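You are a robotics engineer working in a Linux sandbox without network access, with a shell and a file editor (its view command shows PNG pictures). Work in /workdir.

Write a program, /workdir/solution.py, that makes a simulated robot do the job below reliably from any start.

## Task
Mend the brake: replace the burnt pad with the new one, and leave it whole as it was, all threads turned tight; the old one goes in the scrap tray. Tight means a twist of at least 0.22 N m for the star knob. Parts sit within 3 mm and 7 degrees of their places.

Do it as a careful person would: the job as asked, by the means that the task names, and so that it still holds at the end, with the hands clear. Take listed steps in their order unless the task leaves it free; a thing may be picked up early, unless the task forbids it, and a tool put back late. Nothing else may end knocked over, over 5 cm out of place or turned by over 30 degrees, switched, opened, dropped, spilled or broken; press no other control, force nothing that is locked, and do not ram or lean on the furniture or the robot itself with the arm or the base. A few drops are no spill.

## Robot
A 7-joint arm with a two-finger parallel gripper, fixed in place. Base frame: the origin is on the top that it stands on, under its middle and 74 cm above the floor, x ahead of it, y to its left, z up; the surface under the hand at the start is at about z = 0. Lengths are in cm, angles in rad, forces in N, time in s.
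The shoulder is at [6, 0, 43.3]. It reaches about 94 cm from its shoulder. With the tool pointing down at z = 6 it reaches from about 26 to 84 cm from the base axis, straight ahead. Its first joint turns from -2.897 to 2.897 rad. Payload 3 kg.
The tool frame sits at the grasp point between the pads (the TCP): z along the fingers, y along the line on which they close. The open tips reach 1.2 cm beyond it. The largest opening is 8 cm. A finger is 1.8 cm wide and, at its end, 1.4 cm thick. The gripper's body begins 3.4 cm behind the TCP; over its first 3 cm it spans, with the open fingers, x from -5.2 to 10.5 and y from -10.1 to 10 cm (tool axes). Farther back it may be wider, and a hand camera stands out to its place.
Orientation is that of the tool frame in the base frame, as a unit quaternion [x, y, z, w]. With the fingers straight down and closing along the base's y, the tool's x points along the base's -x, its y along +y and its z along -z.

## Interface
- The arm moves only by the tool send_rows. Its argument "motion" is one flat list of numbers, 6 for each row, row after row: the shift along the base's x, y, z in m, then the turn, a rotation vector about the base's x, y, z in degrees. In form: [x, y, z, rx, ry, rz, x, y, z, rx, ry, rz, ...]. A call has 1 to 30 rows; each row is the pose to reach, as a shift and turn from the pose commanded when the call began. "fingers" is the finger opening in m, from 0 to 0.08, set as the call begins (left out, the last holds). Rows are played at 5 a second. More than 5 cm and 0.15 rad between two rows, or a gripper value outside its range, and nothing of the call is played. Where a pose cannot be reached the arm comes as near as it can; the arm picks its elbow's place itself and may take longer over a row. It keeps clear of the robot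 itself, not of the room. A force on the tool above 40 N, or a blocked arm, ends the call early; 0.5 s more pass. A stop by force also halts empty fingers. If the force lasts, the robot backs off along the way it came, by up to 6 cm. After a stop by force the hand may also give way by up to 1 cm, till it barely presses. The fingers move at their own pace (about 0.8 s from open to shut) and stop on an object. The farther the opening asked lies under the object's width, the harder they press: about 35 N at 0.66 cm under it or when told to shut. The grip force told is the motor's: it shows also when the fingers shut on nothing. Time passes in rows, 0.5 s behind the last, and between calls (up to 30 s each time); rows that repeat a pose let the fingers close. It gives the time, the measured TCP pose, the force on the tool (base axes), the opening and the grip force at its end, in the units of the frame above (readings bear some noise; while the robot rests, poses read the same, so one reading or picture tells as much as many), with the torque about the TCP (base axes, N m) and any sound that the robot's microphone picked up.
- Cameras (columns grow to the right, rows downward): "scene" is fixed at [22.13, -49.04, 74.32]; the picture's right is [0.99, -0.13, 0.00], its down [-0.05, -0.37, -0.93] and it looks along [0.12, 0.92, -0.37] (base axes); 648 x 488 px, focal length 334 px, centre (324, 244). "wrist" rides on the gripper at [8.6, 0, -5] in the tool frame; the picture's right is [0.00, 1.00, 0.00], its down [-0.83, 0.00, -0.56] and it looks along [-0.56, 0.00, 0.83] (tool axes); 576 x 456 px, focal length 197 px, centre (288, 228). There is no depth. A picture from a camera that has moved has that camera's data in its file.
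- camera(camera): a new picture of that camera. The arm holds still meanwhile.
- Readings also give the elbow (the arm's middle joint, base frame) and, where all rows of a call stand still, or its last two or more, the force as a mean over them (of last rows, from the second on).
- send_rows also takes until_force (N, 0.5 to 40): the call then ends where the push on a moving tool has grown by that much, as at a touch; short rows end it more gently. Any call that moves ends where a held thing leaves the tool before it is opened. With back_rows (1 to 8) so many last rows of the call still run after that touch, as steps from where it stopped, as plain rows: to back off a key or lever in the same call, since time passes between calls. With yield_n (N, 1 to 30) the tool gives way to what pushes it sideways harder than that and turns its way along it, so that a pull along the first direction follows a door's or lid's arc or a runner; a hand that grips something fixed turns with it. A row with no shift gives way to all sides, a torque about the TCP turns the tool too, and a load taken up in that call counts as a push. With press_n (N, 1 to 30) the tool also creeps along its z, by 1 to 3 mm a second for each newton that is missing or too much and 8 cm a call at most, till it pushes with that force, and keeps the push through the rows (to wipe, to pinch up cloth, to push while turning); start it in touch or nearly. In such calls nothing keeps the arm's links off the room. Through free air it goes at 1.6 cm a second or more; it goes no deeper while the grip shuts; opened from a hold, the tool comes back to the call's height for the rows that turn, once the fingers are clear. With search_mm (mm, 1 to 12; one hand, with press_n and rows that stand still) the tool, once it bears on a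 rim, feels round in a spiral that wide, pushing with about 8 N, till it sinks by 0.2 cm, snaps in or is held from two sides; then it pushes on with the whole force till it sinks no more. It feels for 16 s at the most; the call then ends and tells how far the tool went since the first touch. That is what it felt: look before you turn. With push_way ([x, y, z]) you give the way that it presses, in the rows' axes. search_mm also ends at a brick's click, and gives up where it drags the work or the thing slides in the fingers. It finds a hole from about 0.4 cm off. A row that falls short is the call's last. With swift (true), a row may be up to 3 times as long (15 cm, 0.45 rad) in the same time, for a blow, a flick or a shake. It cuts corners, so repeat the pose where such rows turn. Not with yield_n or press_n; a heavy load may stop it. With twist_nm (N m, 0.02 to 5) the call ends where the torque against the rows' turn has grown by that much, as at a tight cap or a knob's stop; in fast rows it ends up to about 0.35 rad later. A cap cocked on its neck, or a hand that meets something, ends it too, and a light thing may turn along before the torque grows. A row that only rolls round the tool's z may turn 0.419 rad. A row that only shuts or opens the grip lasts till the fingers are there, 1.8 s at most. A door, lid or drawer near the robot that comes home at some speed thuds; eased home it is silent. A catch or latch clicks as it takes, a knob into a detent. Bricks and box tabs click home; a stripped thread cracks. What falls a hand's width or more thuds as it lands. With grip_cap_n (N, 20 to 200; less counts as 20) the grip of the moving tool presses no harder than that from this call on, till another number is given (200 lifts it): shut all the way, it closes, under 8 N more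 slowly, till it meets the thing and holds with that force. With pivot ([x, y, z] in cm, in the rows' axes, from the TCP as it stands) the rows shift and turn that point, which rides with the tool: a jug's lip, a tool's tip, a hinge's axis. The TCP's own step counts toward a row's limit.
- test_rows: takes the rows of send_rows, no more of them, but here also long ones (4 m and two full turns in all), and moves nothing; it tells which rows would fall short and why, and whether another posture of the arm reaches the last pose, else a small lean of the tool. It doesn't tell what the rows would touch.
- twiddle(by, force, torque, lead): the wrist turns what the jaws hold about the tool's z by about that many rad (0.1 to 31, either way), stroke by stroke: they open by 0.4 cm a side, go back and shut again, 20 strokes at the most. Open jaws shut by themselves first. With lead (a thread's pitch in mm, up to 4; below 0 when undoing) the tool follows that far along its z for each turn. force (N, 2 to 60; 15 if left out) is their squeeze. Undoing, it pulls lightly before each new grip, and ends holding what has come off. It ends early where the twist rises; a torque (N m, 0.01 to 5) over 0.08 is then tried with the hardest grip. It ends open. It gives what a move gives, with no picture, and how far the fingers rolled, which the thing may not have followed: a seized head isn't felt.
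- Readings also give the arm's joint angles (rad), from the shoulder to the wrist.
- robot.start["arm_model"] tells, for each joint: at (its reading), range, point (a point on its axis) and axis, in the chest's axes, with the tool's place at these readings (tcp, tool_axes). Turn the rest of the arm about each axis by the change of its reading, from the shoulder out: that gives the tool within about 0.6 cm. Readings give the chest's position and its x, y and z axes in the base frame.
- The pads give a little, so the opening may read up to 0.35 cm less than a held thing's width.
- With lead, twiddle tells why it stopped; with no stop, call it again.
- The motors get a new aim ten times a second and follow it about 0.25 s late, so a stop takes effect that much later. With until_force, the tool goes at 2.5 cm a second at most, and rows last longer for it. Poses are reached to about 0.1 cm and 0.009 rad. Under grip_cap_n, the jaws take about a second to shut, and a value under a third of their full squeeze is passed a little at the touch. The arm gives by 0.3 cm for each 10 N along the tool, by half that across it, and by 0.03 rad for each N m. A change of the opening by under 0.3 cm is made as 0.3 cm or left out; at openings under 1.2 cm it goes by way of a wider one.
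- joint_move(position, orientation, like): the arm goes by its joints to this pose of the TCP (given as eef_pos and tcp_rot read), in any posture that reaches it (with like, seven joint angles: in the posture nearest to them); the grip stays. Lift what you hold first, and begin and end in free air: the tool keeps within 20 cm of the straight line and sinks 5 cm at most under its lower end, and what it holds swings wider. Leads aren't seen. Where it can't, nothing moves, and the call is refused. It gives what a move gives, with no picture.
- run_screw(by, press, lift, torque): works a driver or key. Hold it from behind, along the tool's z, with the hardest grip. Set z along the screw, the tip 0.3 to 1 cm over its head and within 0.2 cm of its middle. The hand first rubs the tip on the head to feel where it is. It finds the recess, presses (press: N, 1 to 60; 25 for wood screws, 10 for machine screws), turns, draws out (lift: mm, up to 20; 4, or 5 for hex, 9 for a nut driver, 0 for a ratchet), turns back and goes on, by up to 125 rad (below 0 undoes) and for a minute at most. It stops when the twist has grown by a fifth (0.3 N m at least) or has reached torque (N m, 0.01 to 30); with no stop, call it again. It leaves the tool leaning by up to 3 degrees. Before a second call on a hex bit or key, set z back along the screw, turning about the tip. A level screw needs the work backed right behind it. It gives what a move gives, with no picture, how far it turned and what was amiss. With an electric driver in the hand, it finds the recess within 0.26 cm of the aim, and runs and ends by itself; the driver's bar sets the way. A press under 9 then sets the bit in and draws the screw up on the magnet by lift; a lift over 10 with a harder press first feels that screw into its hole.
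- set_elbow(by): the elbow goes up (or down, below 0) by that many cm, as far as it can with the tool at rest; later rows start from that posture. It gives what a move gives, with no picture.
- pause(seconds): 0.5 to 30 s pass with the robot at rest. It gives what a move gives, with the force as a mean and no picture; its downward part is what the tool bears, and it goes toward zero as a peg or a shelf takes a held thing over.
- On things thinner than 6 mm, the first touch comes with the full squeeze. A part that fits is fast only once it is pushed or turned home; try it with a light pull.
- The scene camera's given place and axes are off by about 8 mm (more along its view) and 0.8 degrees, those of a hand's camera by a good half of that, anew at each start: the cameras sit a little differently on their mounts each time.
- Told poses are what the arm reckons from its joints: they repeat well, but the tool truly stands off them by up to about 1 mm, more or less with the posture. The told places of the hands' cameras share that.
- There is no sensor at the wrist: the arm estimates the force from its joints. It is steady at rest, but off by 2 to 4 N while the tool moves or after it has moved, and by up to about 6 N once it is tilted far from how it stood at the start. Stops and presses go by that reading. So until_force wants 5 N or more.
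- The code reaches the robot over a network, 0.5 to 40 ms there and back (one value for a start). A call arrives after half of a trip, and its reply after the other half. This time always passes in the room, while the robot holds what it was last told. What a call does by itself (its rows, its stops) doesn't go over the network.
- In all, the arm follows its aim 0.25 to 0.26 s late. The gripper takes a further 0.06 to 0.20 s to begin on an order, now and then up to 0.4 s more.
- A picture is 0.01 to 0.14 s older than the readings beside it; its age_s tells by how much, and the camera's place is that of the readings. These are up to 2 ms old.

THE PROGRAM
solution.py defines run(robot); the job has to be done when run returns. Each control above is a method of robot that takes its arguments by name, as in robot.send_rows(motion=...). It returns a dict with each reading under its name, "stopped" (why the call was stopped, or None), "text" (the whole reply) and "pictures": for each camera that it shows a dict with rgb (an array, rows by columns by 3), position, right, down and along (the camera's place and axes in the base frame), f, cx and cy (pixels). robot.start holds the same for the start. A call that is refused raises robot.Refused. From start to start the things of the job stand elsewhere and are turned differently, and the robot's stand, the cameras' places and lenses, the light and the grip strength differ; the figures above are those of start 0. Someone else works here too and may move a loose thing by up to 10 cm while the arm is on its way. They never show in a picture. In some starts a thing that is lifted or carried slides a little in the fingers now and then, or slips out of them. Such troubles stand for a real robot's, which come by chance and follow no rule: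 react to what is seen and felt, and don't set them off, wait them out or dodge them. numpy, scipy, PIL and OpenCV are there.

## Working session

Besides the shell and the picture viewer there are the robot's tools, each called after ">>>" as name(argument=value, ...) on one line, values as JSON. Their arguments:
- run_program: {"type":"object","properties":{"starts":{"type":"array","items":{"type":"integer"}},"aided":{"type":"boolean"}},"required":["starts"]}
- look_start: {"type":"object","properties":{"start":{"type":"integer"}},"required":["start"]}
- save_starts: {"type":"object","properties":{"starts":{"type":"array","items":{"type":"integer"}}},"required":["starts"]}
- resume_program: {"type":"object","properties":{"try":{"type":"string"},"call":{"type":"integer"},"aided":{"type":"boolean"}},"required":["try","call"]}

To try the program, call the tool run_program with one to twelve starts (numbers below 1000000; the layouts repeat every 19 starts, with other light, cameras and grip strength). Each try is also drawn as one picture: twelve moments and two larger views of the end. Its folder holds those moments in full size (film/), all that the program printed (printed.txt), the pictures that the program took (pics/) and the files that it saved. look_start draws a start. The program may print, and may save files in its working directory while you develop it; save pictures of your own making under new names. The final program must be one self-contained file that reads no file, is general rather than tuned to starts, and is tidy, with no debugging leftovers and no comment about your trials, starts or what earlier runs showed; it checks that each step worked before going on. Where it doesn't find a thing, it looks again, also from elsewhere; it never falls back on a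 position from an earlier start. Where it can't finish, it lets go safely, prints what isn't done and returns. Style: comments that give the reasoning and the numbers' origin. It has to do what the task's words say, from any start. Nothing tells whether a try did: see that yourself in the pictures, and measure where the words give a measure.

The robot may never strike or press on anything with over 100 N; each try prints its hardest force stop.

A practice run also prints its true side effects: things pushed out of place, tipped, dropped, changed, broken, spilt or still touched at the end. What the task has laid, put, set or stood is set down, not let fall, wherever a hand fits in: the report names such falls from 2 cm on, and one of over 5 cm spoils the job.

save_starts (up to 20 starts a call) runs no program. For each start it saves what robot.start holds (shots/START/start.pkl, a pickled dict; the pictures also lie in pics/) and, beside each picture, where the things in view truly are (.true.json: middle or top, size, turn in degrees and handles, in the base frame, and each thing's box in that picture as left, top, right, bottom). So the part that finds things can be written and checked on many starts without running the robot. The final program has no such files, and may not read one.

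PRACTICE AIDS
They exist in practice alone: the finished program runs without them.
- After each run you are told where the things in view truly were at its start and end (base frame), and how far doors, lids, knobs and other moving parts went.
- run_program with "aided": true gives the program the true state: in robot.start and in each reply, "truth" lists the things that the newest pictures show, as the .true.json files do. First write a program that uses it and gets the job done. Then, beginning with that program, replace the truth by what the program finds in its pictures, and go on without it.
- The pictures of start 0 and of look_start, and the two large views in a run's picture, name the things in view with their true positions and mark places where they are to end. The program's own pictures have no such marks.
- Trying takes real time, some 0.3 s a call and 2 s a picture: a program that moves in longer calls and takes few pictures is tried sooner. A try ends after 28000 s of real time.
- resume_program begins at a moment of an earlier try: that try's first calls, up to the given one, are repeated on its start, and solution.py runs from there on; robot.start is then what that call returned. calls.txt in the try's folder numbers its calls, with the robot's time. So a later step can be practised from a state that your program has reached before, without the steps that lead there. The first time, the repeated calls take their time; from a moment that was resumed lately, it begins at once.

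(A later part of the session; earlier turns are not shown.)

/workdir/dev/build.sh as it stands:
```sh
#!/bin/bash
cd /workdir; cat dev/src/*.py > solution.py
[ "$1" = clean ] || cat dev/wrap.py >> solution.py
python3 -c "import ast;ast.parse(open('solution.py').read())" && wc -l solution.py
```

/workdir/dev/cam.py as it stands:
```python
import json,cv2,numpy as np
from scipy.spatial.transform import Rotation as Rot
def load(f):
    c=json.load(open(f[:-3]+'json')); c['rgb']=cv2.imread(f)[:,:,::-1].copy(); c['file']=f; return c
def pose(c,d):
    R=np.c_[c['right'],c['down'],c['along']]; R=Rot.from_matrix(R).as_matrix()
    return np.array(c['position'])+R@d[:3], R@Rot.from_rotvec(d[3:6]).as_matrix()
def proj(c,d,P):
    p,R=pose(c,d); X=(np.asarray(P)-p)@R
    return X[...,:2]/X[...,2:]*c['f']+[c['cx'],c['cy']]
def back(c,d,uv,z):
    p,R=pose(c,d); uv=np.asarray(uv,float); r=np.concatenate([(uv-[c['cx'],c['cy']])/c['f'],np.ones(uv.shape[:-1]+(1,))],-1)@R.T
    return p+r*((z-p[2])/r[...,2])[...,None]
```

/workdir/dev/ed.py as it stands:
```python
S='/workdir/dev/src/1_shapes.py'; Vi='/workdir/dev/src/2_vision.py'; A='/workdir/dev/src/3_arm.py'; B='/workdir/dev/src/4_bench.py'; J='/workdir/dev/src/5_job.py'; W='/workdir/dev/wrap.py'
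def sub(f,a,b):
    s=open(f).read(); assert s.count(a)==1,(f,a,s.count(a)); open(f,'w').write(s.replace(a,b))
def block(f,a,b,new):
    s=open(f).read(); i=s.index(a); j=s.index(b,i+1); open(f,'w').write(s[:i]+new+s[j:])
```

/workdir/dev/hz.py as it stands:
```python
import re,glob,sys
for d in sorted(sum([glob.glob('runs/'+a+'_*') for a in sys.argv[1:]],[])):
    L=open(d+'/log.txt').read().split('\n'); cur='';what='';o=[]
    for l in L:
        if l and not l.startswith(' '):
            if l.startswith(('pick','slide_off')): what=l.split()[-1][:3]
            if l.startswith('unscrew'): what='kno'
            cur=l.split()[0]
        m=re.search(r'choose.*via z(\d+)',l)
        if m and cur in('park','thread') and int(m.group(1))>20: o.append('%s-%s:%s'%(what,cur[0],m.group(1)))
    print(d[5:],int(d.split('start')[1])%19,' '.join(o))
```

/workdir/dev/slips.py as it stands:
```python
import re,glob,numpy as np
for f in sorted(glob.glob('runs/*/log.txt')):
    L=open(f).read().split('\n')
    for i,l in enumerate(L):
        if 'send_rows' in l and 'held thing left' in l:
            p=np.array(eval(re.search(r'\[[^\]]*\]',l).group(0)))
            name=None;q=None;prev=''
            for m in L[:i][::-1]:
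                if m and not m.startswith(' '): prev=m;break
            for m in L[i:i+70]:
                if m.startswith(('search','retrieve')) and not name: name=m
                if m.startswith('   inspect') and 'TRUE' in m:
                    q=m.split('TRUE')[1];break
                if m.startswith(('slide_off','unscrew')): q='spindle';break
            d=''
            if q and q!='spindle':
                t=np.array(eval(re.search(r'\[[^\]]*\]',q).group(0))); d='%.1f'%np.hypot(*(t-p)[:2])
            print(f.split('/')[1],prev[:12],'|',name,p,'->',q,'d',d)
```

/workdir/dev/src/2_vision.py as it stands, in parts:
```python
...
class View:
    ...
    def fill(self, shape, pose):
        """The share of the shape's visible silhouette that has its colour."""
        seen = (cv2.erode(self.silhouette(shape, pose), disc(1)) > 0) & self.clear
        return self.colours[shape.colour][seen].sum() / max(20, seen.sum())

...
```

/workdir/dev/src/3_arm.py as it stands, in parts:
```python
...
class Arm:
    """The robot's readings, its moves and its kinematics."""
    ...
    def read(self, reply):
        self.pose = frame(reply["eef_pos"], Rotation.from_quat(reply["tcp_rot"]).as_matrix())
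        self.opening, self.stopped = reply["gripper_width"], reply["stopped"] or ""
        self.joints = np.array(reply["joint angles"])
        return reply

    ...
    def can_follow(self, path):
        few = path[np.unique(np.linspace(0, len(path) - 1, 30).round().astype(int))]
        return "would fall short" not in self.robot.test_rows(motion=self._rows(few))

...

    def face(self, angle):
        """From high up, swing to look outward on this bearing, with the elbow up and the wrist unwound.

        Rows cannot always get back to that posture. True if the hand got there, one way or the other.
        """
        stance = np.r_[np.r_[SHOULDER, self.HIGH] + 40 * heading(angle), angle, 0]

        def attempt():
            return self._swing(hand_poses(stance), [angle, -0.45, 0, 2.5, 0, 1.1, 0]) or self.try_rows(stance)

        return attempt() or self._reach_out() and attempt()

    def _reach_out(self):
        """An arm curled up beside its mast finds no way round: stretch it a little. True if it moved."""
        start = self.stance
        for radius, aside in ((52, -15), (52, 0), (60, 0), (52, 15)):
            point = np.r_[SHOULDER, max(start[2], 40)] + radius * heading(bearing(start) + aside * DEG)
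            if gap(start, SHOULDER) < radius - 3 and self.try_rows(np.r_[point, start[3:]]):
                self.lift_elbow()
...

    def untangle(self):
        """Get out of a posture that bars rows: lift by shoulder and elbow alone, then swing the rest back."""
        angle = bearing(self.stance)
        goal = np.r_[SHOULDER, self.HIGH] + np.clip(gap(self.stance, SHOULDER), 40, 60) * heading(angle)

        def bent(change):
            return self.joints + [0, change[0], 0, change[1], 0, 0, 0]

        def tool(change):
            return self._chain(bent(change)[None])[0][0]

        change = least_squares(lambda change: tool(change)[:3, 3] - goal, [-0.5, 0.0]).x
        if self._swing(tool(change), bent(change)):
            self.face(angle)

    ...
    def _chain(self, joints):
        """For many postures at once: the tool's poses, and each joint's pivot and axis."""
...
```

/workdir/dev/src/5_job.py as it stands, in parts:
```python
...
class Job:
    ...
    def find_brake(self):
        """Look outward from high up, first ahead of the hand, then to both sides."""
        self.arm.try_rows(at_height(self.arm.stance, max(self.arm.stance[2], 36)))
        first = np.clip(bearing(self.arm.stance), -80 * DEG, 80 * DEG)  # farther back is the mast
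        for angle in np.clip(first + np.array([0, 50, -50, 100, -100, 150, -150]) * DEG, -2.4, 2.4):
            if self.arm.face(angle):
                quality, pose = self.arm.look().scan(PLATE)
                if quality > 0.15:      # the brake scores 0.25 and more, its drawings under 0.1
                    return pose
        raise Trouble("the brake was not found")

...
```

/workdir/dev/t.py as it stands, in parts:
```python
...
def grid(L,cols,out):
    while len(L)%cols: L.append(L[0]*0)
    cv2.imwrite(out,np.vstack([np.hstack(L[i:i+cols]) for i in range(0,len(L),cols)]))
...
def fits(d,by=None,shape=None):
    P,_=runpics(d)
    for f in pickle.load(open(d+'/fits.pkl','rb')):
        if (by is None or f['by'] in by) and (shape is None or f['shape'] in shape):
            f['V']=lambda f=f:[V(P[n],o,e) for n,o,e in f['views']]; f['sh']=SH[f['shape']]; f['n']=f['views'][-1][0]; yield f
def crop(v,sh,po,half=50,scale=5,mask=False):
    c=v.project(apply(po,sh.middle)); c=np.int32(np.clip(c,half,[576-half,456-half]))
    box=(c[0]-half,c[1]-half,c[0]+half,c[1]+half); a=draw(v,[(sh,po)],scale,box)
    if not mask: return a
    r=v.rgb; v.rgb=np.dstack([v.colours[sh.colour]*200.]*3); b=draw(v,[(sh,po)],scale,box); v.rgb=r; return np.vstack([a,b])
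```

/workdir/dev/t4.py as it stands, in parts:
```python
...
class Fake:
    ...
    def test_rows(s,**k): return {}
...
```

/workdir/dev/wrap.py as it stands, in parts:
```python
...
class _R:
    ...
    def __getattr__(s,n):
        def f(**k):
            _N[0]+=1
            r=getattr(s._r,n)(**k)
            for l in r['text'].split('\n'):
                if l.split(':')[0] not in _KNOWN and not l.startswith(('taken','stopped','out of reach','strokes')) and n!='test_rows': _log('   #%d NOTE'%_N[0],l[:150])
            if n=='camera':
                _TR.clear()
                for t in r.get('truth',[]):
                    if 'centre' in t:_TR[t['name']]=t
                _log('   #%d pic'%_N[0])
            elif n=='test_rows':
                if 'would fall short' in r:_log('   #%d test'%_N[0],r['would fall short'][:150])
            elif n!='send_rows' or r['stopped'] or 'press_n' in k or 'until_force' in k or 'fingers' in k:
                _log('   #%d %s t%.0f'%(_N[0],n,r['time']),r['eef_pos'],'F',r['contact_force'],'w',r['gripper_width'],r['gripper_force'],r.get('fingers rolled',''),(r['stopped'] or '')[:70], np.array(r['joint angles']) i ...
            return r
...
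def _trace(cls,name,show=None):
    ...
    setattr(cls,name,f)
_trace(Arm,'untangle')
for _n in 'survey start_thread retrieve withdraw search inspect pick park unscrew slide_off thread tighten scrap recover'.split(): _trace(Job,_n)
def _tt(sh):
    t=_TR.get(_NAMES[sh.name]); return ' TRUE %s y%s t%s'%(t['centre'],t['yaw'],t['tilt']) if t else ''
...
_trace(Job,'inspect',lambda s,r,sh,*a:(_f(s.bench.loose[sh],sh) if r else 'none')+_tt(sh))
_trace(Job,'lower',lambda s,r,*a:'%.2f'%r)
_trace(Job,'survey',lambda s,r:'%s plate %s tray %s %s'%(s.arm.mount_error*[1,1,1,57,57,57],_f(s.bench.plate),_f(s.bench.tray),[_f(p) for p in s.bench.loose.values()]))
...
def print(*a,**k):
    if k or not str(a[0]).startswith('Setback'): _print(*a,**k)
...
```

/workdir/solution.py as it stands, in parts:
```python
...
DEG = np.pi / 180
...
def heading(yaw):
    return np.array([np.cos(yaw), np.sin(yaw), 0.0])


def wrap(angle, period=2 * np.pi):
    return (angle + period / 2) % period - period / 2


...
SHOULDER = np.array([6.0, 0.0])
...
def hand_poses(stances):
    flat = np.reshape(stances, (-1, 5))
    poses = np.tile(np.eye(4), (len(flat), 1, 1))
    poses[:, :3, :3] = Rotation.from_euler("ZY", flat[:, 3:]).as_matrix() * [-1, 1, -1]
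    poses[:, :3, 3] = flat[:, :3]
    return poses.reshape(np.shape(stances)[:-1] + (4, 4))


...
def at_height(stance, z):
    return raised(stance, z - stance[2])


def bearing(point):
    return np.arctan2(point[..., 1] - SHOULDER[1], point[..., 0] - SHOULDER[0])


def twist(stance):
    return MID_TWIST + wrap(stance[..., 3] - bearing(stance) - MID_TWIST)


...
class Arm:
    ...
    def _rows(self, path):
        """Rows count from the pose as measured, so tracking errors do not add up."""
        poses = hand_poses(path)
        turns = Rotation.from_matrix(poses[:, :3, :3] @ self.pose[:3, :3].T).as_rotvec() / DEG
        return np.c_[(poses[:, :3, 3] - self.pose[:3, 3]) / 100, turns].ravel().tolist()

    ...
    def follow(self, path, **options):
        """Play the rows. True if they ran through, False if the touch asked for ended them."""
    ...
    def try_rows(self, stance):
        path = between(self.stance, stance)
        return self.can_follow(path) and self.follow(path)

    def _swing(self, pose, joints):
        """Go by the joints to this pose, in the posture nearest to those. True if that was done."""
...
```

View /workdir/runs/054_start2016/film.png

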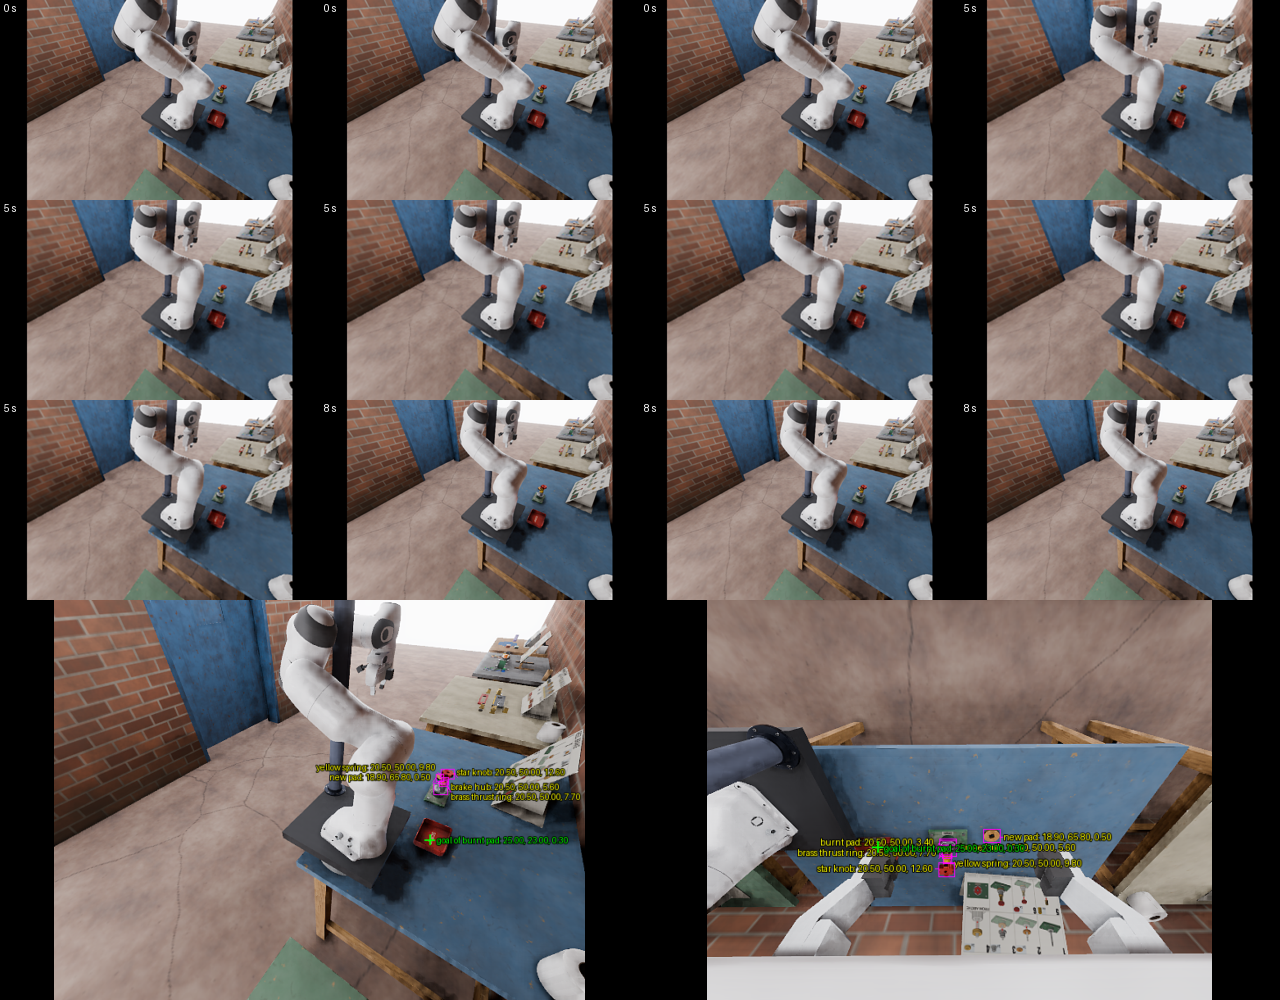

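```bash
cd /workdir; cat > dev/t33.py <<'E'
exec(open('/workdir/dev/t.py').read())
c=load('runs/052_start2016/pics/000_scene.png')
def ray(c,u,v): return np.array(c['along'])+np.array(c['right'])*(u-c['cx'])/c['f']+np.array(c['down'])*(v-c['cy'])/c['f']
print(c['position'])
r=ray(c,342,234)
for z in (8,10,12): print(np.array(c['position'])+r*(z-c['position'][2])/r[2])
class R: pass
rows=[]
for f in glob.glob('shots/*/start.pkl'):
    rb=R(); rb.start=pickle.load(open(f,'rb')); rb.start.setdefault('stopped',None); a=Arm(rb)
    t,p,ax=a._chain(a.joints[None]); p=p[0]
    rows.append((p[3,0],int(f.split('/')[1]),p[3],p[5],t[0,:3,3],a.joints))
rows.sort(key=lambda r:r[0])
for r in rows[:12]: print(*r[1:])
t,p,ax=a._chain(np.array([[0.91,-0.89,1.14,2.74,0.91,1.1,1.32],[ 0.06,-1.04,1.51,1.83,1.04,1.49,1.37]])); print(p[:,[3,5,6]],t[:,:3,3])
E
python3 dev/t33.py
```

```text
[21.56, -49.37, 74.0]
[-17.58  18.36   8.  ]
[-16.39  16.31  10.  ]
[-15.2   14.26  12.  ]
2110 [-4.65 -1.34 74.16] [-2.58 36.3  63.12] [-1.36 45.05 42.44] [ 0.77 -0.43  0.9   2.37  0.38  1.09  1.44]
18 [-3.27 -7.76 73.65] [-1.71 29.43 61.16] [-0.66 38.23 40.48] [ 1.1  -0.56  0.61  2.6   0.36  1.04  1.45]
2113 [-2.97 -3.87 74.48] [30.52 11.96 61.46] [38.5  15.71 40.76] [ 0.43 -0.56  0.02  2.68  0.01  1.02  0.44]
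32 [-2.59  2.26 74.74] [32.81 -7.58 60.88] [41.31 -9.93 40.18] [-0.27 -0.53 -0.01  2.67 -0.01  1.   -0.27]
1063 [-2.52  1.24 74.82] [-7.09 37.   59.22] [-7.6  45.78 38.52] [ 0.81 -0.29  1.02  2.36  0.3   0.96  1.63]
1037 [-2.31  1.17 74.88] [32.15 -5.17 57.14] [40.83 -6.74 36.44] [-0.17 -0.52 -0.03  2.77 -0.02  0.89 -0.18]
1015 [-2.24 -0.06 74.89] [-3.79 32.08 52.37] [-3.44 40.9  31.68] [ 0.92 -0.32  0.91  2.62  0.37  0.76  1.52]
12 [-1.74 -2.3  74.93] [-3.32 33.35 58.51] [-3.1  42.14 37.82] [ 1.04 -0.38  0.73  2.52  0.31  0.94  1.54]
35 [-1.56 -4.36 74.78] [-3.49 28.65 53.61] [-3.21 37.46 32.92] [ 1.16 -0.42  0.68  2.71  0.36  0.8   1.54]
9 [-1.49  2.31 75.  ] [-9.46 38.68 62.5 ] [-10.96  47.32  41.78] [ 0.83 -0.24  1.03  2.24  0.24  1.04  1.73]
27 [-0.94 -1.89 75.16] [-4.92 34.22 60.23] [-5.39 42.95 39.51] [ 1.1  -0.35  0.7   2.45  0.27  0.98  1.62]
1030 [-0.56 -5.8  74.76] [26.37 19.36 61.18] [32.81 25.35 40.48] [ 0.74 -0.53  0.02  2.66  0.01  1.01  0.75]
[[[-13.64 -13.1   65.88]
  [-10.91  23.9   53.  ]
  [ -8.7   32.43  42.31]]

 [[-21.44   6.57  59.74]
  [-21.    45.83  60.85]
  [-19.27  54.48  50.17]]] [[ -8.67  32.43  32.31]
 [-19.24  54.48  40.17]]
```

```bash
cd /workdir; cat dev/src/*.py dev/wrap.py > solution.py; cat >> solution.py <<'E'

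def run(robot):
    arm=Arm(_R(robot)); arm.try_rows(at_height(arm.stance,36))
    a=bearing(arm.stance); tw=twist(arm.stance)
    for k in range(1,6):
        ang=a+k*30*DEG
        goal=np.r_[np.r_[SHOULDER,44]+45*heading(ang),ang+tw,0]
        s=arm.stance; path=s+np.outer(np.linspace(0,1,11)[1:],np.r_[(goal-s)[:3],wrap(goal[3]-s[3]),0])
        r=robot.test_rows(motion=arm._rows(path)); print(k,r.get('would fall short','ok')[:200])
        if 'would fall short' in r: break
        arm.follow(path); print(arm.stance,arm.joints,arm._chain(arm.joints[None])[1][0,[3,5]].ravel())
    for ang in (-120,-90,-60,0,60):
        st=np.r_[np.r_[SHOULDER, 44] + 40 * heading(ang*DEG), ang*DEG, 0]
        print(ang,arm._swing(hand_poses(st), [ang*DEG, -0.45, 0, 2.5, 0, 1.1, 0]),arm.joints)
E
```

```text
(no output)
```

>>> run_program(starts=[2016], aided=true)

```text
start 2016: the program ran to its end; ended at 1 s after 8 calls; force stops 0; side effects: none; picture: runs/056_start2016/film.png
truly, at the start (base frame, cm): new pad middle [18.9, 65.8, 0.5], turned -72.0 degrees; brake hub middle [20.5, 50.0, 5.6], turned -90.0 degrees; brass thrust ring middle [20.5, 50.0, 7.7], turned -90.0 degrees; yellow spring middle [20.5, 50.0, 9.8], turned -90.0 degrees; star knob middle [20.5, 50.0, 12.6], turned -90.0 degrees; burnt pad middle [20.5, 50.0, 3.4], turned -90.0 degrees; scrap tray top [25.0, 23.0, 0.3], turned 90.0 degrees
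truly, at the end (base frame, cm): new pad middle [18.9, 65.8, 0.5], turned -72.0 degrees; brake hub middle [20.5, 50.0, 5.6], turned -90.0 degrees; brass thrust ring middle [20.5, 50.0, 7.7], turned -90.0 degrees; yellow spring middle [20.5, 50.0, 9.8], turned -90.0 degrees; star knob middle [20.5, 50.0, 12.6], turned -90.0 degrees; burnt pad middle [20.5, 50.0, 3.4], turned -90.0 degrees; scrap tray top [25.0, 23.0, 0.3], turned 90.0 degrees
1 row 1, 2, 3, 4, 5, 6, 7, 8, 9, 10 (row 1: the arm would meet the robot's body; short by 2.4 cm and 0.052 rad; another posture of the arm reaches the last pose)
-120 False [ 0.92 -0.96  1.05  2.7   0.86  1.22  1.33]
-90 False [ 0.92 -0.96  1.05  2.7   0.86  1.22  1.33]
-60 False [ 0.92 -0.96  1.05  2.7   0.86  1.22  1.33]
0 False [ 0.92 -0.96  1.05  2.7   0.86  1.22  1.33]
60 False [ 0.92 -0.96  1.05  2.7   0.86  1.22  1.33]
```

```bash
cd /workdir; cat dev/src/*.py dev/wrap.py > solution.py; cat >> solution.py <<'E'

def run(robot):
    arm=Arm(_R(robot)); arm.try_rows(at_height(arm.stance,36))
    a=bearing(arm.stance); tw=twist(arm.stance)
    for k in range(0,6):
        ang=a+k*30*DEG
        goal=np.r_[np.r_[SHOULDER,44]+52*heading(ang),ang+tw,0]
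        s=arm.stance; path=s+np.outer(np.linspace(0,1,11)[1:],np.r_[(goal-s)[:3],wrap(goal[3]-s[3]),0])
        r=robot.test_rows(motion=arm._rows(path)); print(k,r.get('would fall short','ok')[:200])
        if 'would fall short' in r: break
        arm.follow(path); print(arm.stance,arm.joints,arm._chain(arm.joints[None])[1][0,[3,5]].ravel())
    for ang in (-120,-90,-60,0,60):
        st=np.r_[np.r_[SHOULDER, 44] + 40 * heading(ang*DEG), ang*DEG, 0]
        print(ang,arm._swing(hand_poses(st), [ang*DEG, -0.45, 0, 2.5, 0, 1.1, 0]),arm.joints)
E
```

```text
(no output)
```

>>> run_program(starts=[2016], aided=true)

```text
start 2016: the program ran to its end; ended at 23 s after 19 calls; force stops 0; side effects: none; picture: runs/057_start2016/film.png
truly, at the start (base frame, cm): new pad middle [18.9, 65.8, 0.5], turned -72.0 degrees; brake hub middle [20.5, 50.0, 5.6], turned -90.0 degrees; brass thrust ring middle [20.5, 50.0, 7.7], turned -90.0 degrees; yellow spring middle [20.5, 50.0, 9.8], turned -90.0 degrees; star knob middle [20.5, 50.0, 12.6], turned -90.0 degrees; burnt pad middle [20.5, 50.0, 3.4], turned -90.0 degrees; scrap tray top [25.0, 23.0, 0.3], turned 90.0 degrees
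truly, at the end (base frame, cm): new pad middle [18.9, 65.8, 0.5], turned -72.0 degrees; brake hub middle [20.5, 50.0, 5.6], turned -90.0 degrees; brass thrust ring middle [20.5, 50.0, 7.7], turned -90.0 degrees; yellow spring middle [20.5, 50.0, 9.8], turned -90.0 degrees; star knob middle [20.5, 50.0, 12.6], turned -90.0 degrees; burnt pad middle [20.5, 50.0, 3.4], turned -90.0 degrees; scrap tray top [25.0, 23.0, 0.3], turned 90.0 degrees; scrap tray middle [25.0, 23.0, 1.5], turned -90.0 degrees
0 ok
[-15.6   47.32  44.03   0.     0.  ] [ 0.26 -1.14  1.26  2.06  1.05  1.62  1.26] [-22.81   0.41  58.7  -18.23  38.95  64.76]
1 ok
[-36.36  30.15  44.     0.52   0.  ] [ 0.76 -1.23  1.24  2.05  1.11  1.68  1.24] [-20.27 -14.18  56.57 -34.66  21.46  64.71]
2 ok
[-45.74   4.95  43.95   1.05   0.  ] [ 1.24 -1.31  1.21  2.04  1.17  1.76  1.2 ] [-10.89 -25.7   54.31 -40.24  -1.76  64.72]
3 ok
[-41.29 -21.54  44.07   1.58   0.  ] [ 1.73 -1.39  1.17  2.04  1.22  1.83  1.18] [  3.43 -31.36  52.04 -33.15 -24.85  64.79]
4 ok
[-24.2  -42.33  43.98   2.09  -0.  ] [ 2.25 -1.42  1.17  2.04  1.24  1.85  1.18] [ 19.29 -28.71  51.36 -15.49 -41.21  64.66]
5 ok
[  1.03 -51.71  43.98   2.62  -0.  ] [ 2.73 -1.52  1.12  2.04  1.31  1.94  1.15] [ 31.74 -19.38  48.57   8.22 -46.43  64.64]
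-120 False [ 2.73 -1.52  1.12  2.04  1.31  1.94  1.15]
-90 False [ 2.73 -1.52  1.12  2.04  1.31  1.94  1.15]
-60 False [ 2.73 -1.52  1.12  2.04  1.31  1.94  1.15]
0 False [ 2.73 -1.52  1.12  2.04  1.31  1.94  1.15]
60 True [ 1.03 -0.46  0.02  2.52  0.01  1.09 -0.01]
```

```bash
cd /workdir; python3 - <<'E'
exec(open('dev/ed.py').read())
block(A,"    def face(self, angle):","    def untangle(",'''    def face(self, angle):
        """From high up, swing to look outward on this bearing, with the elbow up and the wrist unwound.

        Rows cannot always get back to that posture. True if the hand got there, one way or the other.
        """
        stance = np.r_[np.r_[SHOULDER, self.HIGH] + 40 * heading(angle), angle, 0]
        return self._swing(hand_poses(stance), [angle, -0.45, 0, 2.5, 0, 1.1, 0]) or self.try_rows(stance)

    def unhook(self):
        """A forearm that lies behind the mast cannot come back: stretch, and go on round till it is free."""
        for onward in np.array([0, 30, 30, 30, 30, 30]) * DEG:
            start = self.stance
            goal = np.r_[SHOULDER, self.HIGH] + 52 * heading(bearing(start) + onward)
            path = np.linspace(start, np.r_[goal, start[3] + onward, 0], 11)
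            if not (self.can_follow(path) and self.follow(path)) or self.face(60 * DEG):
                break

''')
sub(J,'''  # farther back is the mast
''','''  # farther back is the mast
        if not self.arm.face(first):
            self.arm.unhook()
''')
sub(W,"_trace(Arm,'untangle')","_trace(Arm,'untangle'); _trace(Arm,'unhook')")
sub(W,"_trace(Job,'lower',","_trace(Job,'check_seat',lambda s,r,sh,*a:sh.name+' s%.2f'%_S[0]+_tt(sh))\n_trace(Job,'lower',")
sub(W,"""if l.split(':')[0] not in _KNOWN and not l.startswith(('taken',""","""if l.split(':')[0] not in _KNOWN and not l.startswith(('stops so far','taken',""")
sub(W,"""r['would fall short'][:150])""","""'('+r['would fall short'].split('(',1)[-1][:90])""")
E
dev/build.sh
```

```text
1820 solution.py
```

>>> run_program(starts=[2016,2014,2009,2110,2020,2021,2022,2023,2024,2025,2026,2027], aided=true)

```text
start 2016: the program ran to its end; ended at 1007 s after 443 calls; force stops 0; side effects: none; picture: runs/058_start2016/film.png
truly, at the start (base frame, cm): new pad middle [18.9, 65.8, 0.5], turned -72.0 degrees; brake hub middle [20.5, 50.0, 5.6], turned -90.0 degrees; brass thrust ring middle [20.5, 50.0, 7.7], turned -90.0 degrees; yellow spring middle [20.5, 50.0, 9.8], turned -90.0 degrees; star knob middle [20.5, 50.0, 12.6], turned -90.0 degrees; burnt pad middle [20.5, 50.0, 3.4], turned -90.0 degrees; scrap tray top [25.0, 23.0, 0.3], turned 90.0 degrees
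truly, at the end (base frame, cm): new pad middle [20.5, 50.0, 3.4], turned -89.0 degrees; brake hub middle [20.5, 50.0, 5.6], turned -91.0 degrees; brass thrust ring middle [20.5, 50.0, 7.7], turned -91.0 degrees; yellow spring middle [20.5, 50.0, 9.8], turned -90.0 degrees; star knob middle [20.5, 50.0, 12.6], turned 84.0 degrees; burnt pad middle [25.0, 23.1, 0.9], turned -53.0 degrees; scrap tray top [25.0, 23.0, 0.3], turned 90.0 degrees; scrap tray middle [25.0, 23.0, 1.5], turned -90.0 degrees; leaflet middle [54.3, 75.9, 13.3], turned -98.0 degrees
The brake is mended.

start 2014: the program ran to its end; ended at 912 s after 354 calls; force stops 0; side effects: none; picture: runs/058_start2014/film.png
truly, at the start (base frame, cm): new pad middle [28.4, 62.7, 0.5], turned 165.0 degrees; brake hub middle [15.5, 55.0, 5.6], turned -90.0 degrees; brass thrust ring middle [15.5, 55.0, 7.7], turned -90.0 degrees; yellow spring middle [15.5, 55.0, 9.8], turned -90.0 degrees; star knob middle [15.5, 55.0, 12.6], turned -90.0 degrees; burnt pad middle [15.5, 55.0, 3.4], turned -90.0 degrees; scrap tray top [20.0, 28.0, 0.3], turned 90.0 degrees; scrap tray middle [20.0, 28.0, 1.5], turned -90.0 degrees
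truly, at the end (base frame, cm): brake hub middle [15.5, 55.0, 5.6], turned -94.0 degrees; yellow spring middle [15.5, 55.1, 9.8], turned -90.0 degrees; star knob middle [15.5, 55.0, 12.6], turned -141.0 degrees; burnt pad middle [20.5, 28.1, 0.9], turned 149.0 degrees; scrap tray top [20.0, 28.0, 0.3], turned 90.0 degrees; scrap tray middle [20.0, 28.0, 1.5], turned -90.0 degrees
The brake is mended.

start 2009: the program ran to its end; ended at 905 s after 369 calls; force stops 0; side effects: none; picture: runs/058_start2009/film.png
truly, at the start (base frame, cm): new pad middle [30.4, 18.6, 0.5], turned -138.0 degrees; brake hub middle [55.0, 15.5, 5.6], turned 0.0 degrees; brass thrust ring middle [55.0, 15.5, 7.7], turned 0.0 degrees; yellow spring middle [55.0, 15.5, 9.8], turned 0.0 degrees; star knob middle [55.0, 15.5, 12.6], turned 0.0 degrees; burnt pad middle [55.0, 15.5, 3.4], turned 0.0 degrees; scrap tray top [82.0, 20.0, 0.3], turned 180.0 degrees
truly, at the end (base frame, cm): new pad middle [55.0, 15.4, 3.4], turned 179.0 degrees; brake hub middle [54.9, 15.5, 5.6], turned 15.0 degrees; yellow spring middle [55.1, 15.4, 9.8], turned -5.0 degrees; star knob middle [55.0, 15.5, 12.6], turned -25.0 degrees; burnt pad middle [81.9, 19.9, 0.9], turned -102.0 degrees; scrap tray top [82.0, 20.0, 0.3], turned 180.0 degrees; scrap tray middle [82.0, 20.0, 1.5], turned 0.0 degrees; leaflet middle [40.4, 50.2, 13.3], turned 18.0 degrees
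The brake is mended.

start 2110: the program ran to its end; ended at 878 s after 342 calls; force stops 0; side effects: none; picture: runs/058_start2110/film.png
truly, at the start (base frame, cm): new pad middle [33.8, 62.3, 0.5], turned 151.0 degrees; brake hub middle [20.5, 45.0, 5.6], turned -90.0 degrees; brass thrust ring middle [20.5, 45.0, 7.7], turned -90.0 degrees; yellow spring middle [20.5, 45.0, 9.8], turned -90.0 degrees; star knob middle [20.5, 45.0, 12.6], turned -90.0 degrees; burnt pad middle [20.5, 45.0, 3.4], turned -90.0 degrees; scrap tray top [25.0, 18.0, 0.3], turned 90.0 degrees
truly, at the end (base frame, cm): brake hub middle [20.4, 45.0, 5.6], turned -91.0 degrees; star knob middle [20.5, 45.0, 12.6], turned 86.0 degrees; burnt pad middle [25.5, 18.1, 0.9], turned 69.0 degrees; scrap tray top [25.0, 18.0, 0.3], turned 90.0 degrees; scrap tray middle [25.0, 18.0, 1.5], turned -90.0 degrees; leaflet middle [52.3, 72.5, 13.3], turned -94.0 degrees
The brake is mended.

start 2020: the program ran to its end; ended at 1190 s after 541 calls; force stops 0; side effects: none; picture: runs/058_start2020/film.png
truly, at the start (base frame, cm): new pad middle [27.1, -46.0, 0.5], turned -83.0 degrees; brake hub middle [31.5, -39.2, 5.6], turned 135.0 degrees; brass thrust ring middle [31.5, -39.2, 7.7], turned 135.0 degrees; yellow spring middle [31.5, -39.2, 9.8], turned 135.0 degrees; star knob middle [31.5, -39.2, 12.6], turned 135.0 degrees; burnt pad middle [31.5, -39.2, 3.4], turned 135.0 degrees; scrap tray top [9.2, -23.3, 0.3], turned -45.0 degrees
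truly, at the end (base frame, cm): new pad middle [31.4, -39.2, 3.4], turned 135.0 degrees; brake hub middle [31.5, -39.2, 5.6], turned 135.0 degrees; brass thrust ring middle [31.5, -39.3, 7.7], turned 123.0 degrees; yellow spring middle [31.5, -39.3, 9.8], turned -164.0 degrees; star knob middle [31.5, -39.2, 12.6], turned -106.0 degrees; burnt pad middle [8.7, -23.9, 0.9], turned 3.0 degrees; scrap tray top [9.2, -23.3, 0.3], turned -45.0 degrees; scrap tray middle [9.2, -23.3, 1.5], turned 135.0 degrees; leaflet middle [17.4, -75.0, 13.3], turned 137.0 degrees
The brake is mended.

start 2021: the program ran to its end; ended at 1032 s after 377 calls; force stops 0; side effects: none; picture: runs/058_start2021/film.png
truly, at the start (base frame, cm): new pad middle [49.6, 45.4, 0.5], turned 165.0 degrees; brake hub middle [46.3, 24.4, 5.6], turned -135.0 degrees; brass thrust ring middle [46.3, 24.4, 7.7], turned -135.0 degrees; yellow spring middle [46.3, 24.4, 9.8], turned -135.0 degrees; star knob middle [46.3, 24.4, 12.6], turned -135.0 degrees; burnt pad middle [46.3, 24.4, 3.4], turned -135.0 degrees; scrap tray top [30.4, 2.1, 0.3], turned 45.0 degrees; leaflet middle [81.8, 21.8, 13.3], turned -148.0 degrees
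truly, at the end (base frame, cm): brake hub middle [46.3, 24.4, 5.6], turned -134.0 degrees; yellow spring middle [46.4, 24.4, 9.8], turned -135.0 degrees; star knob middle [46.3, 24.4, 12.6], turned -133.0 degrees; burnt pad middle [30.5, 2.2, 0.9], turned 69.0 degrees; scrap tray top [30.4, 2.1, 0.3], turned 45.0 degrees; leaflet middle [81.8, 21.8, 13.3], turned -148.0 degrees; scrap tray middle [30.4, 2.1, 1.5], turned -135.0 degrees
The brake is mended.

start 2022: the program ran to its end; ended at 1144 s after 519 calls; force stops 0; side effects: none; picture: runs/058_start2022/film.png
truly, at the start (base frame, cm): new pad middle [15.6, 68.4, 0.5], turned -23.0 degrees; brake hub middle [20.5, 55.0, 5.6], turned -90.0 degrees; brass thrust ring middle [20.5, 55.0, 7.7], turned -90.0 degrees; yellow spring middle [20.5, 55.0, 9.8], turned -90.0 degrees; star knob middle [20.5, 55.0, 12.6], turned -90.0 degrees; burnt pad middle [20.5, 55.0, 3.4], turned -90.0 degrees; scrap tray top [25.0, 28.0, 0.3], turned 90.0 degrees
truly, at the end (base frame, cm): brake hub middle [20.5, 55.0, 5.6], turned -89.0 degrees; star knob middle [20.5, 55.0, 12.6], turned -89.0 degrees; burnt pad middle [24.9, 28.1, 0.9], turned 117.0 degrees; scrap tray top [25.0, 28.0, 0.3], turned 90.0 degrees; leaflet middle [44.6, 78.2, 13.3], turned -91.0 degrees; scrap tray middle [25.0, 28.0, 1.5], turned -90.0 degrees
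The brake is mended.

start 2023: the program ran to its end; ended at 905 s after 338 calls; force stops 0; side effects: none; picture: runs/058_start2023/film.png
truly, at the start (base frame, cm): new pad middle [4.1, 70.1, 0.5], turned -57.0 degrees; brake hub middle [20.5, 55.0, 5.6], turned -90.0 degrees; brass thrust ring middle [20.5, 55.0, 7.7], turned -90.0 degrees; yellow spring middle [20.5, 55.0, 9.8], turned -90.0 degrees; star knob middle [20.5, 55.0, 12.6], turned -90.0 degrees; burnt pad middle [20.5, 55.0, 3.4], turned -90.0 degrees; scrap tray top [25.0, 28.0, 0.3], turned 90.0 degrees; scrap tray middle [25.0, 28.0, 1.5], turned -90.0 degrees
truly, at the end (base frame, cm): new pad middle [20.5, 55.0, 3.4], turned -91.0 degrees; brake hub middle [20.5, 55.0, 5.6], turned -90.0 degrees; brass thrust ring middle [20.5, 55.0, 7.7], turned -90.0 degrees; yellow spring middle [20.4, 55.0, 9.8], turned -111.0 degrees; star knob middle [20.5, 55.0, 12.6], turned -147.0 degrees; burnt pad middle [25.0, 28.0, 0.9], turned 170.0 degrees; scrap tray top [25.0, 28.0, 0.3], turned 90.0 degrees; leaflet middle [54.8, 69.6, 13.3], turned -88.0 degrees; scrap tray middle [25.0, 28.0, 1.5], turned -90.0 degrees
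The brake is mended.

start 2024: the program ran to its end; ended at 1029 s after 428 calls; force stops 0; side effects: none; picture: runs/058_start2024/film.png
truly, at the start (base frame, cm): new pad middle [18.5, 71.7, 0.5], turned 33.0 degrees; brake hub middle [20.5, 50.0, 5.6], turned -90.0 degrees; brass thrust ring middle [20.5, 50.0, 7.7], turned -90.0 degrees; yellow spring middle [20.5, 50.0, 9.8], turned -90.0 degrees; star knob middle [20.5, 50.0, 12.6], turned -90.0 degrees; burnt pad middle [20.5, 50.0, 3.4], turned -90.0 degrees; scrap tray top [25.0, 23.0, 0.3], turned 90.0 degrees
truly, at the end (base frame, cm): new pad middle [20.5, 50.0, 3.4], turned 0.0 degrees; brake hub middle [20.4, 50.0, 5.6], turned -90.0 degrees; brass thrust ring middle [20.5, 50.0, 7.7], turned -90.0 degrees; star knob middle [20.5, 50.0, 12.6], turned 88.0 degrees; burnt pad middle [24.9, 23.0, 0.9], turned 97.0 degrees; scrap tray top [25.0, 23.0, 0.3], turned 90.0 degrees; leaflet middle [51.4, 65.9, 13.3], turned -81.0 degrees; scrap tray middle [25.0, 23.0, 1.5], turned -90.0 degrees
The brake is mended.

start 2025: the program ran to its end; ended at 956 s after 347 calls; force stops 0; side effects: none; picture: runs/058_start2025/film.png
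truly, at the start (base frame, cm): new pad middle [66.9, -4.5, 0.5], turned -175.0 degrees; brake hub middle [45.0, -10.5, 5.6], turned -180.0 degrees; brass thrust ring middle [45.0, -10.5, 7.7], turned -180.0 degrees; yellow spring middle [45.0, -10.5, 9.8], turned -180.0 degrees; star knob middle [45.0, -10.5, 12.6], turned -180.0 degrees; burnt pad middle [45.0, -10.5, 3.4], turned -180.0 degrees; scrap tray top [18.0, -15.0, 0.3], turned 0.0 degrees; leaflet middle [63.2, -33.8, 13.3], turned 168.0 degrees
truly, at the end (base frame, cm): new pad middle [45.0, -10.5, 3.4], turned 180.0 degrees; brake hub middle [44.9, -10.5, 5.6], turned 165.0 degrees; brass thrust ring middle [45.0, -10.5, 7.7], turned -179.0 degrees; yellow spring middle [45.1, -10.5, 9.8], turned 168.0 degrees; star knob middle [45.0, -10.5, 12.6], turned -96.0 degrees; burnt pad middle [18.9, -15.6, 0.9], turned 70.0 degrees; scrap tray top [18.2, -14.9, 0.3], turned 0.0 degrees; leaflet middle [63.2, -33.8, 13.3], turned 168.0 degrees; scrap tray middle [18.2, -14.9, 1.5], turned -180.0 degrees
The brake is mended.

start 2026: the program ran to its end; ended at 908 s after 339 calls; force stops 0; side effects: none; picture: runs/058_start2026/film.png
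truly, at the start (base frame, cm): new pad middle [29.9, 48.6, 0.5], turned 122.0 degrees; brake hub middle [10.5, 50.0, 5.6], turned -90.0 degrees; brass thrust ring middle [10.5, 50.0, 7.7], turned -90.0 degrees; yellow spring middle [10.5, 50.0, 9.8], turned -90.0 degrees; star knob middle [10.5, 50.0, 12.6], turned -90.0 degrees; burnt pad middle [10.5, 50.0, 3.4], turned -90.0 degrees; scrap tray top [15.0, 23.0, 0.3], turned 90.0 degrees
truly, at the end (base frame, cm): brake hub middle [10.5, 50.0, 5.6], turned -90.0 degrees; star knob middle [10.5, 50.0, 12.6], turned -137.0 degrees; burnt pad middle [15.1, 25.9, 0.9], turned -150.0 degrees; scrap tray top [15.1, 23.0, 0.3], turned 90.0 degrees; scrap tray middle [15.1, 23.0, 1.5], turned -90.0 degrees
The brake is mended.

start 2027: the program ran to its end; ended at 930 s after 370 calls; force stops 0; side effects: none; picture: runs/058_start2027/film.png
truly, at the start (base frame, cm): new pad middle [54.1, -9.8, 0.5], turned -31.0 degrees; brake hub middle [55.0, -20.5, 5.6], turned -180.0 degrees; brass thrust ring middle [55.0, -20.5, 7.7], turned -180.0 degrees; yellow spring middle [55.0, -20.5, 9.8], turned -180.0 degrees; star knob middle [55.0, -20.5, 12.6], turned -180.0 degrees; burnt pad middle [55.0, -20.5, 3.4], turned -180.0 degrees; scrap tray top [28.0, -25.0, 0.3], turned 0.0 degrees
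truly, at the end (base frame, cm): new pad middle [55.0, -20.5, 3.4], turned 1.0 degrees; brake hub middle [54.9, -20.5, 5.6], turned 31.0 degrees; brass thrust ring middle [55.0, -20.5, 7.7], turned -166.0 degrees; yellow spring middle [55.1, -20.5, 9.8], turned -177.0 degrees; star knob middle [55.0, -20.5, 12.6], turned -10.0 degrees; burnt pad middle [28.0, -24.8, 0.9], turned 133.0 degrees; scrap tray top [28.0, -25.0, 0.3], turned 0.0 degrees; leaflet middle [80.7, -50.5, 13.3], turned 163.0 degrees; scrap tray middle [28.0, -25.0, 1.5], turned 180.0 degrees
The brake is mended.
```

```bash
cd /workdir; for d in runs/058_*; do echo "== $d"; awk '/^[a-z]/ && !/^recover/{cur=$0} /^TROUBLE/{print "  ["cur"] "$0}' $d/log.txt | sed 's/; the commanded pose is now the measured one//' | cut -c1-150; done; python3 dev/hz.py 058; python3 dev/slips.py | grep ^058
```

```text
== runs/058_start2009
  [park] TROUBLE stopped in row 13: the held thing left the tool (last support 0.41)
  [pick thrust ring] TROUBLE stopped in row 6: the held thing left the tool (last support 0.91)
== runs/058_start2014
  [park] TROUBLE stopped in row 9: the held thing left the tool (last support 0.52)
== runs/058_start2016
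  [pick burnt pad] TROUBLE the burnt pad is not where it was (last support 0.56)
  [pick burnt pad] TROUBLE the burnt pad is not where it was (last support 0.54)
  [pick burnt pad] TROUBLE the burnt pad is not where it was (last support 0.31)
== runs/058_start2020
  [park] TROUBLE stopped in row 7: the held thing left the tool (last support 0.65)
  [pick thrust ring] TROUBLE stopped in row 5: the held thing left the tool (last support 0.91)
  [thread] TROUBLE stopped in row 5: the held thing left the tool (last support 0.69)
== runs/058_start2021
  [pick star knob] TROUBLE the star knob is not where it was (last support 0.00)
== runs/058_start2022
  [park] TROUBLE stopped in row 10: the held thing left the tool (last support 0.75)
  [park] TROUBLE stopped in row 15: the held thing left the tool (last support 0.95)
  [park] TROUBLE stopped in row 17: the held thing left the tool (last support 0.94)
  [pick spring] TROUBLE the spring is not where it was (last support 0.46)
  [pick spring] TROUBLE the spring is not where it was (last support 0.62)
== runs/058_start2023
== runs/058_start2024
  [pick burnt pad] TROUBLE the burnt pad is not where it was (last support 0.11)
  [pick burnt pad] TROUBLE the burnt pad is not where it was (last support 0.43)
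  [pick burnt pad] TROUBLE the burnt pad is not where it was (last support 0.41)
== runs/058_start2025
== runs/058_start2026
== runs/058_start2027
== runs/058_start2110
058_start2009 14 
058_start2014 0 pad-t:22
058_start2016 2 pad-t:22
058_start2020 6 
058_start2021 7 pad-t:36
058_start2022 8 hub-t:21
058_start2023 9 hub-t:21
058_start2024 10 pad-t:22
058_start2025 11 kno-p:31 spr-p:34 pad-t:24 spr-t:34
058_start2026 12 
058_start2027 13 
058_start2110 1 
058_start2009 park | retrieve burnt pad [70.43  8.2  17.4 ] ->  [71.9, 10.9, 0.5] y-128.0 t180 d 3.1
058_start2009 pick thrust  | retrieve thrust ring [61.82  0.15  6.37] ->  [61.6, -0.2, 0.5] y3.0 t0 d 0.4
058_start2014 park | retrieve hub [ 1.36 54.3   5.31] ->  [1.4, 53.9, 1.7] y-122.0 t0 d 0.4
058_start2020 park | retrieve spring [ 14.82 -39.88   5.54] ->  [15.9, -42.9, 1.1] y25.0 t90 d 3.2
058_start2020 pick thrust  | retrieve thrust ring [ 45.58 -36.35   5.52] ->  [45.3, -36.1, 0.5] y78.0 t0 d 0.4
058_start2020 thread | retrieve spring [ 35.55 -43.02  16.26] ->  [47.0, -55.3, 1.1] y-144.0 t90 d 16.8
058_start2022 park | retrieve star knob [39.64 37.24 13.96] ->  [39.4, 43.2, 1.3] y124.0 t180 d 6.0
058_start2022 park | retrieve spring [44.66 30.18  8.03] ->  [47.9, 30.4, 1.1] y-81.0 t90 d 3.2
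058_start2022 park | retrieve burnt pad [ 2.53 63.51  7.64] ->  [2.3, 63.1, 0.5] y142.0 t0 d 0.5
```

```bash
cd /workdir; for s in 2016 2024 2022; do echo == $s; grep -v -e 'send_rows' -e ' pause ' -e set_elbow -e ' test ' runs/058_start$s/log.txt | grep -B6 'is not where it was' | cut -c1-150; done
```

```text
== 2016
pick burnt pad
   choose [47.15 39.27  1.56] tw90 yaw134 p-20 cost 0.09 (best 0.09) via z7
   #178 pic
   confirm burnt pad [47.17 39.32  0.4 ] y120.1 t0.0 s0.70 TRUE [47.4, 39.1, 0.5] y-60.0 t0
   lower 0.05
   #182 pic
TROUBLE the burnt pad is not where it was (last support 0.56)
--
pick burnt pad
   choose [47.21 39.34  1.56] tw60 yaw104 p-20 cost 0.22 (best 0.22) via z11
   #206 pic
   confirm burnt pad [47.33 39.31  0.4 ] y0.0 t0.0 s0.70 TRUE [47.4, 39.1, 0.5] y-60.0 t0
   lower 0.08
   #210 pic
TROUBLE the burnt pad is not where it was (last support 0.54)
--
   #229 pic
   inspect [47.27 39.17  0.4 ] y0.0 t0.0 TRUE [47.4, 39.1, 0.5] y-60.0 t0
scrap
pick burnt pad
   choose [47.09 39.22  1.56] tw120 yaw164 p-20 cost 0.26 (best 0.26) via z11
   #234 pic
TROUBLE the burnt pad is not where it was (last support 0.31)
== 2024
pick burnt pad
   choose [ 7.05 60.69  1.56] tw90 yaw179 p-20 cost 0.29 (best 0.29) via z7
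   #162 pic
   confirm burnt pad [ 6.99 60.57  0.4 ] y-29.8 t0.0 s0.61 TRUE [7.2, 60.6, 0.5] y150.0 t0
   lower -0.02
   #166 pic
TROUBLE the burnt pad is not where it was (last support 0.11)
--
pick burnt pad
   choose [ 7.   60.82  1.56] tw30 yaw119 p-20 cost 0.29 (best 0.29) via z11
   #190 pic
   confirm burnt pad [ 6.99 60.81  0.4 ] y0.0 t0.0 s0.65 TRUE [7.2, 60.6, 0.5] y150.0 t0
   lower 0.01
   #194 pic
TROUBLE the burnt pad is not where it was (last support 0.43)
--
pick burnt pad
   choose [ 6.93 60.59  1.56] tw120 yaw-151 p-20 cost 0.39 (best 0.39) via z11
   #220 pic
   confirm burnt pad [ 7.03 60.45  0.4 ] y0.0 t0.0 s0.63 TRUE [7.2, 60.6, 0.5] y150.0 t0
   lower 0.02
   #224 pic
TROUBLE the burnt pad is not where it was (last support 0.41)
== 2022
pick spring
   choose [47.7  30.32  1.63] tw153 yaw-171 p-28 cost 1.94 (best 1.94) via z20
   #303 pic
   confirm spring [47.8  30.23  1.16] y12.1 t90.0 s0.65 TRUE [47.9, 30.4, 1.1] y-81.0 t90
   lower 0.03
   #307 pic
TROUBLE the spring is not where it was (last support 0.46)
--
pick spring
   choose [47.71 30.32  1.63] tw155 yaw-169 p-28 cost 2.65 (best 2.65) via z11
   #332 pic
   confirm spring [47.72 30.24  1.16] y9.7 t90.0 s0.67 TRUE [47.9, 30.4, 1.1] y-81.0 t90
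   lower -0.06
   #336 pic
TROUBLE the spring is not where it was (last support 0.62)
```

```bash
cd /workdir; cat > dev/t34.py <<'E'
exec(open('/workdir/dev/t.py').read())
L=[]
for d,ns in (('runs/058_start2016',(182,210,234)),('runs/058_start2024',(166,194,224)),('runs/058_start2022',(307,336))):
    for f in fits(d,by=('confirm',)):
        if f['n'] in ns:
            v=f['V']()[0]; print(f['n'],f['support'],f['pose'][:3,3]-f['args'][0][:3,3],v.fill(f['sh'],f['pose']),v.fill(f['sh'],f['args'][0]))
            L.append(cv2.resize(crop(v,f['sh'],f['pose'],half=100,scale=2,mask=True),None,fx=.8,fy=.8))
grid(L,4,'pics/a.png')
E
python3 dev/t34.py
```

```text
182 0.5555555555555556 [-0.38  0.17  0.  ] 0.8486280210794113 0.7814722911497105
210 0.5370370370370371 [-0.18  0.47  0.  ] 0.9173353237544318 0.8480465502909393
234 0.3148148148148148 [-0.44  0.09  0.  ] 0.8684600720186402 0.7994548286604362
166 0.1111111111111111 [0.51 0.02 0.  ] 0.5047579065211307 0.5951584647236822
194 0.42592592592592593 [-0.26  0.35  0.  ] 0.7904444054101528 0.7117897056508736
224 0.4074074074074074 [-0.69 -0.26  0.  ] 0.8187781109445277 0.6888078630310717
307 0.4594594594594595 [-0.69 -0.25  0.  ] 0.7256763170384433 0.6499794829708658
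336 0.6216216216216216 [-0.42  0.02  0.  ] 0.736796158882584 0.6918085969180859
```

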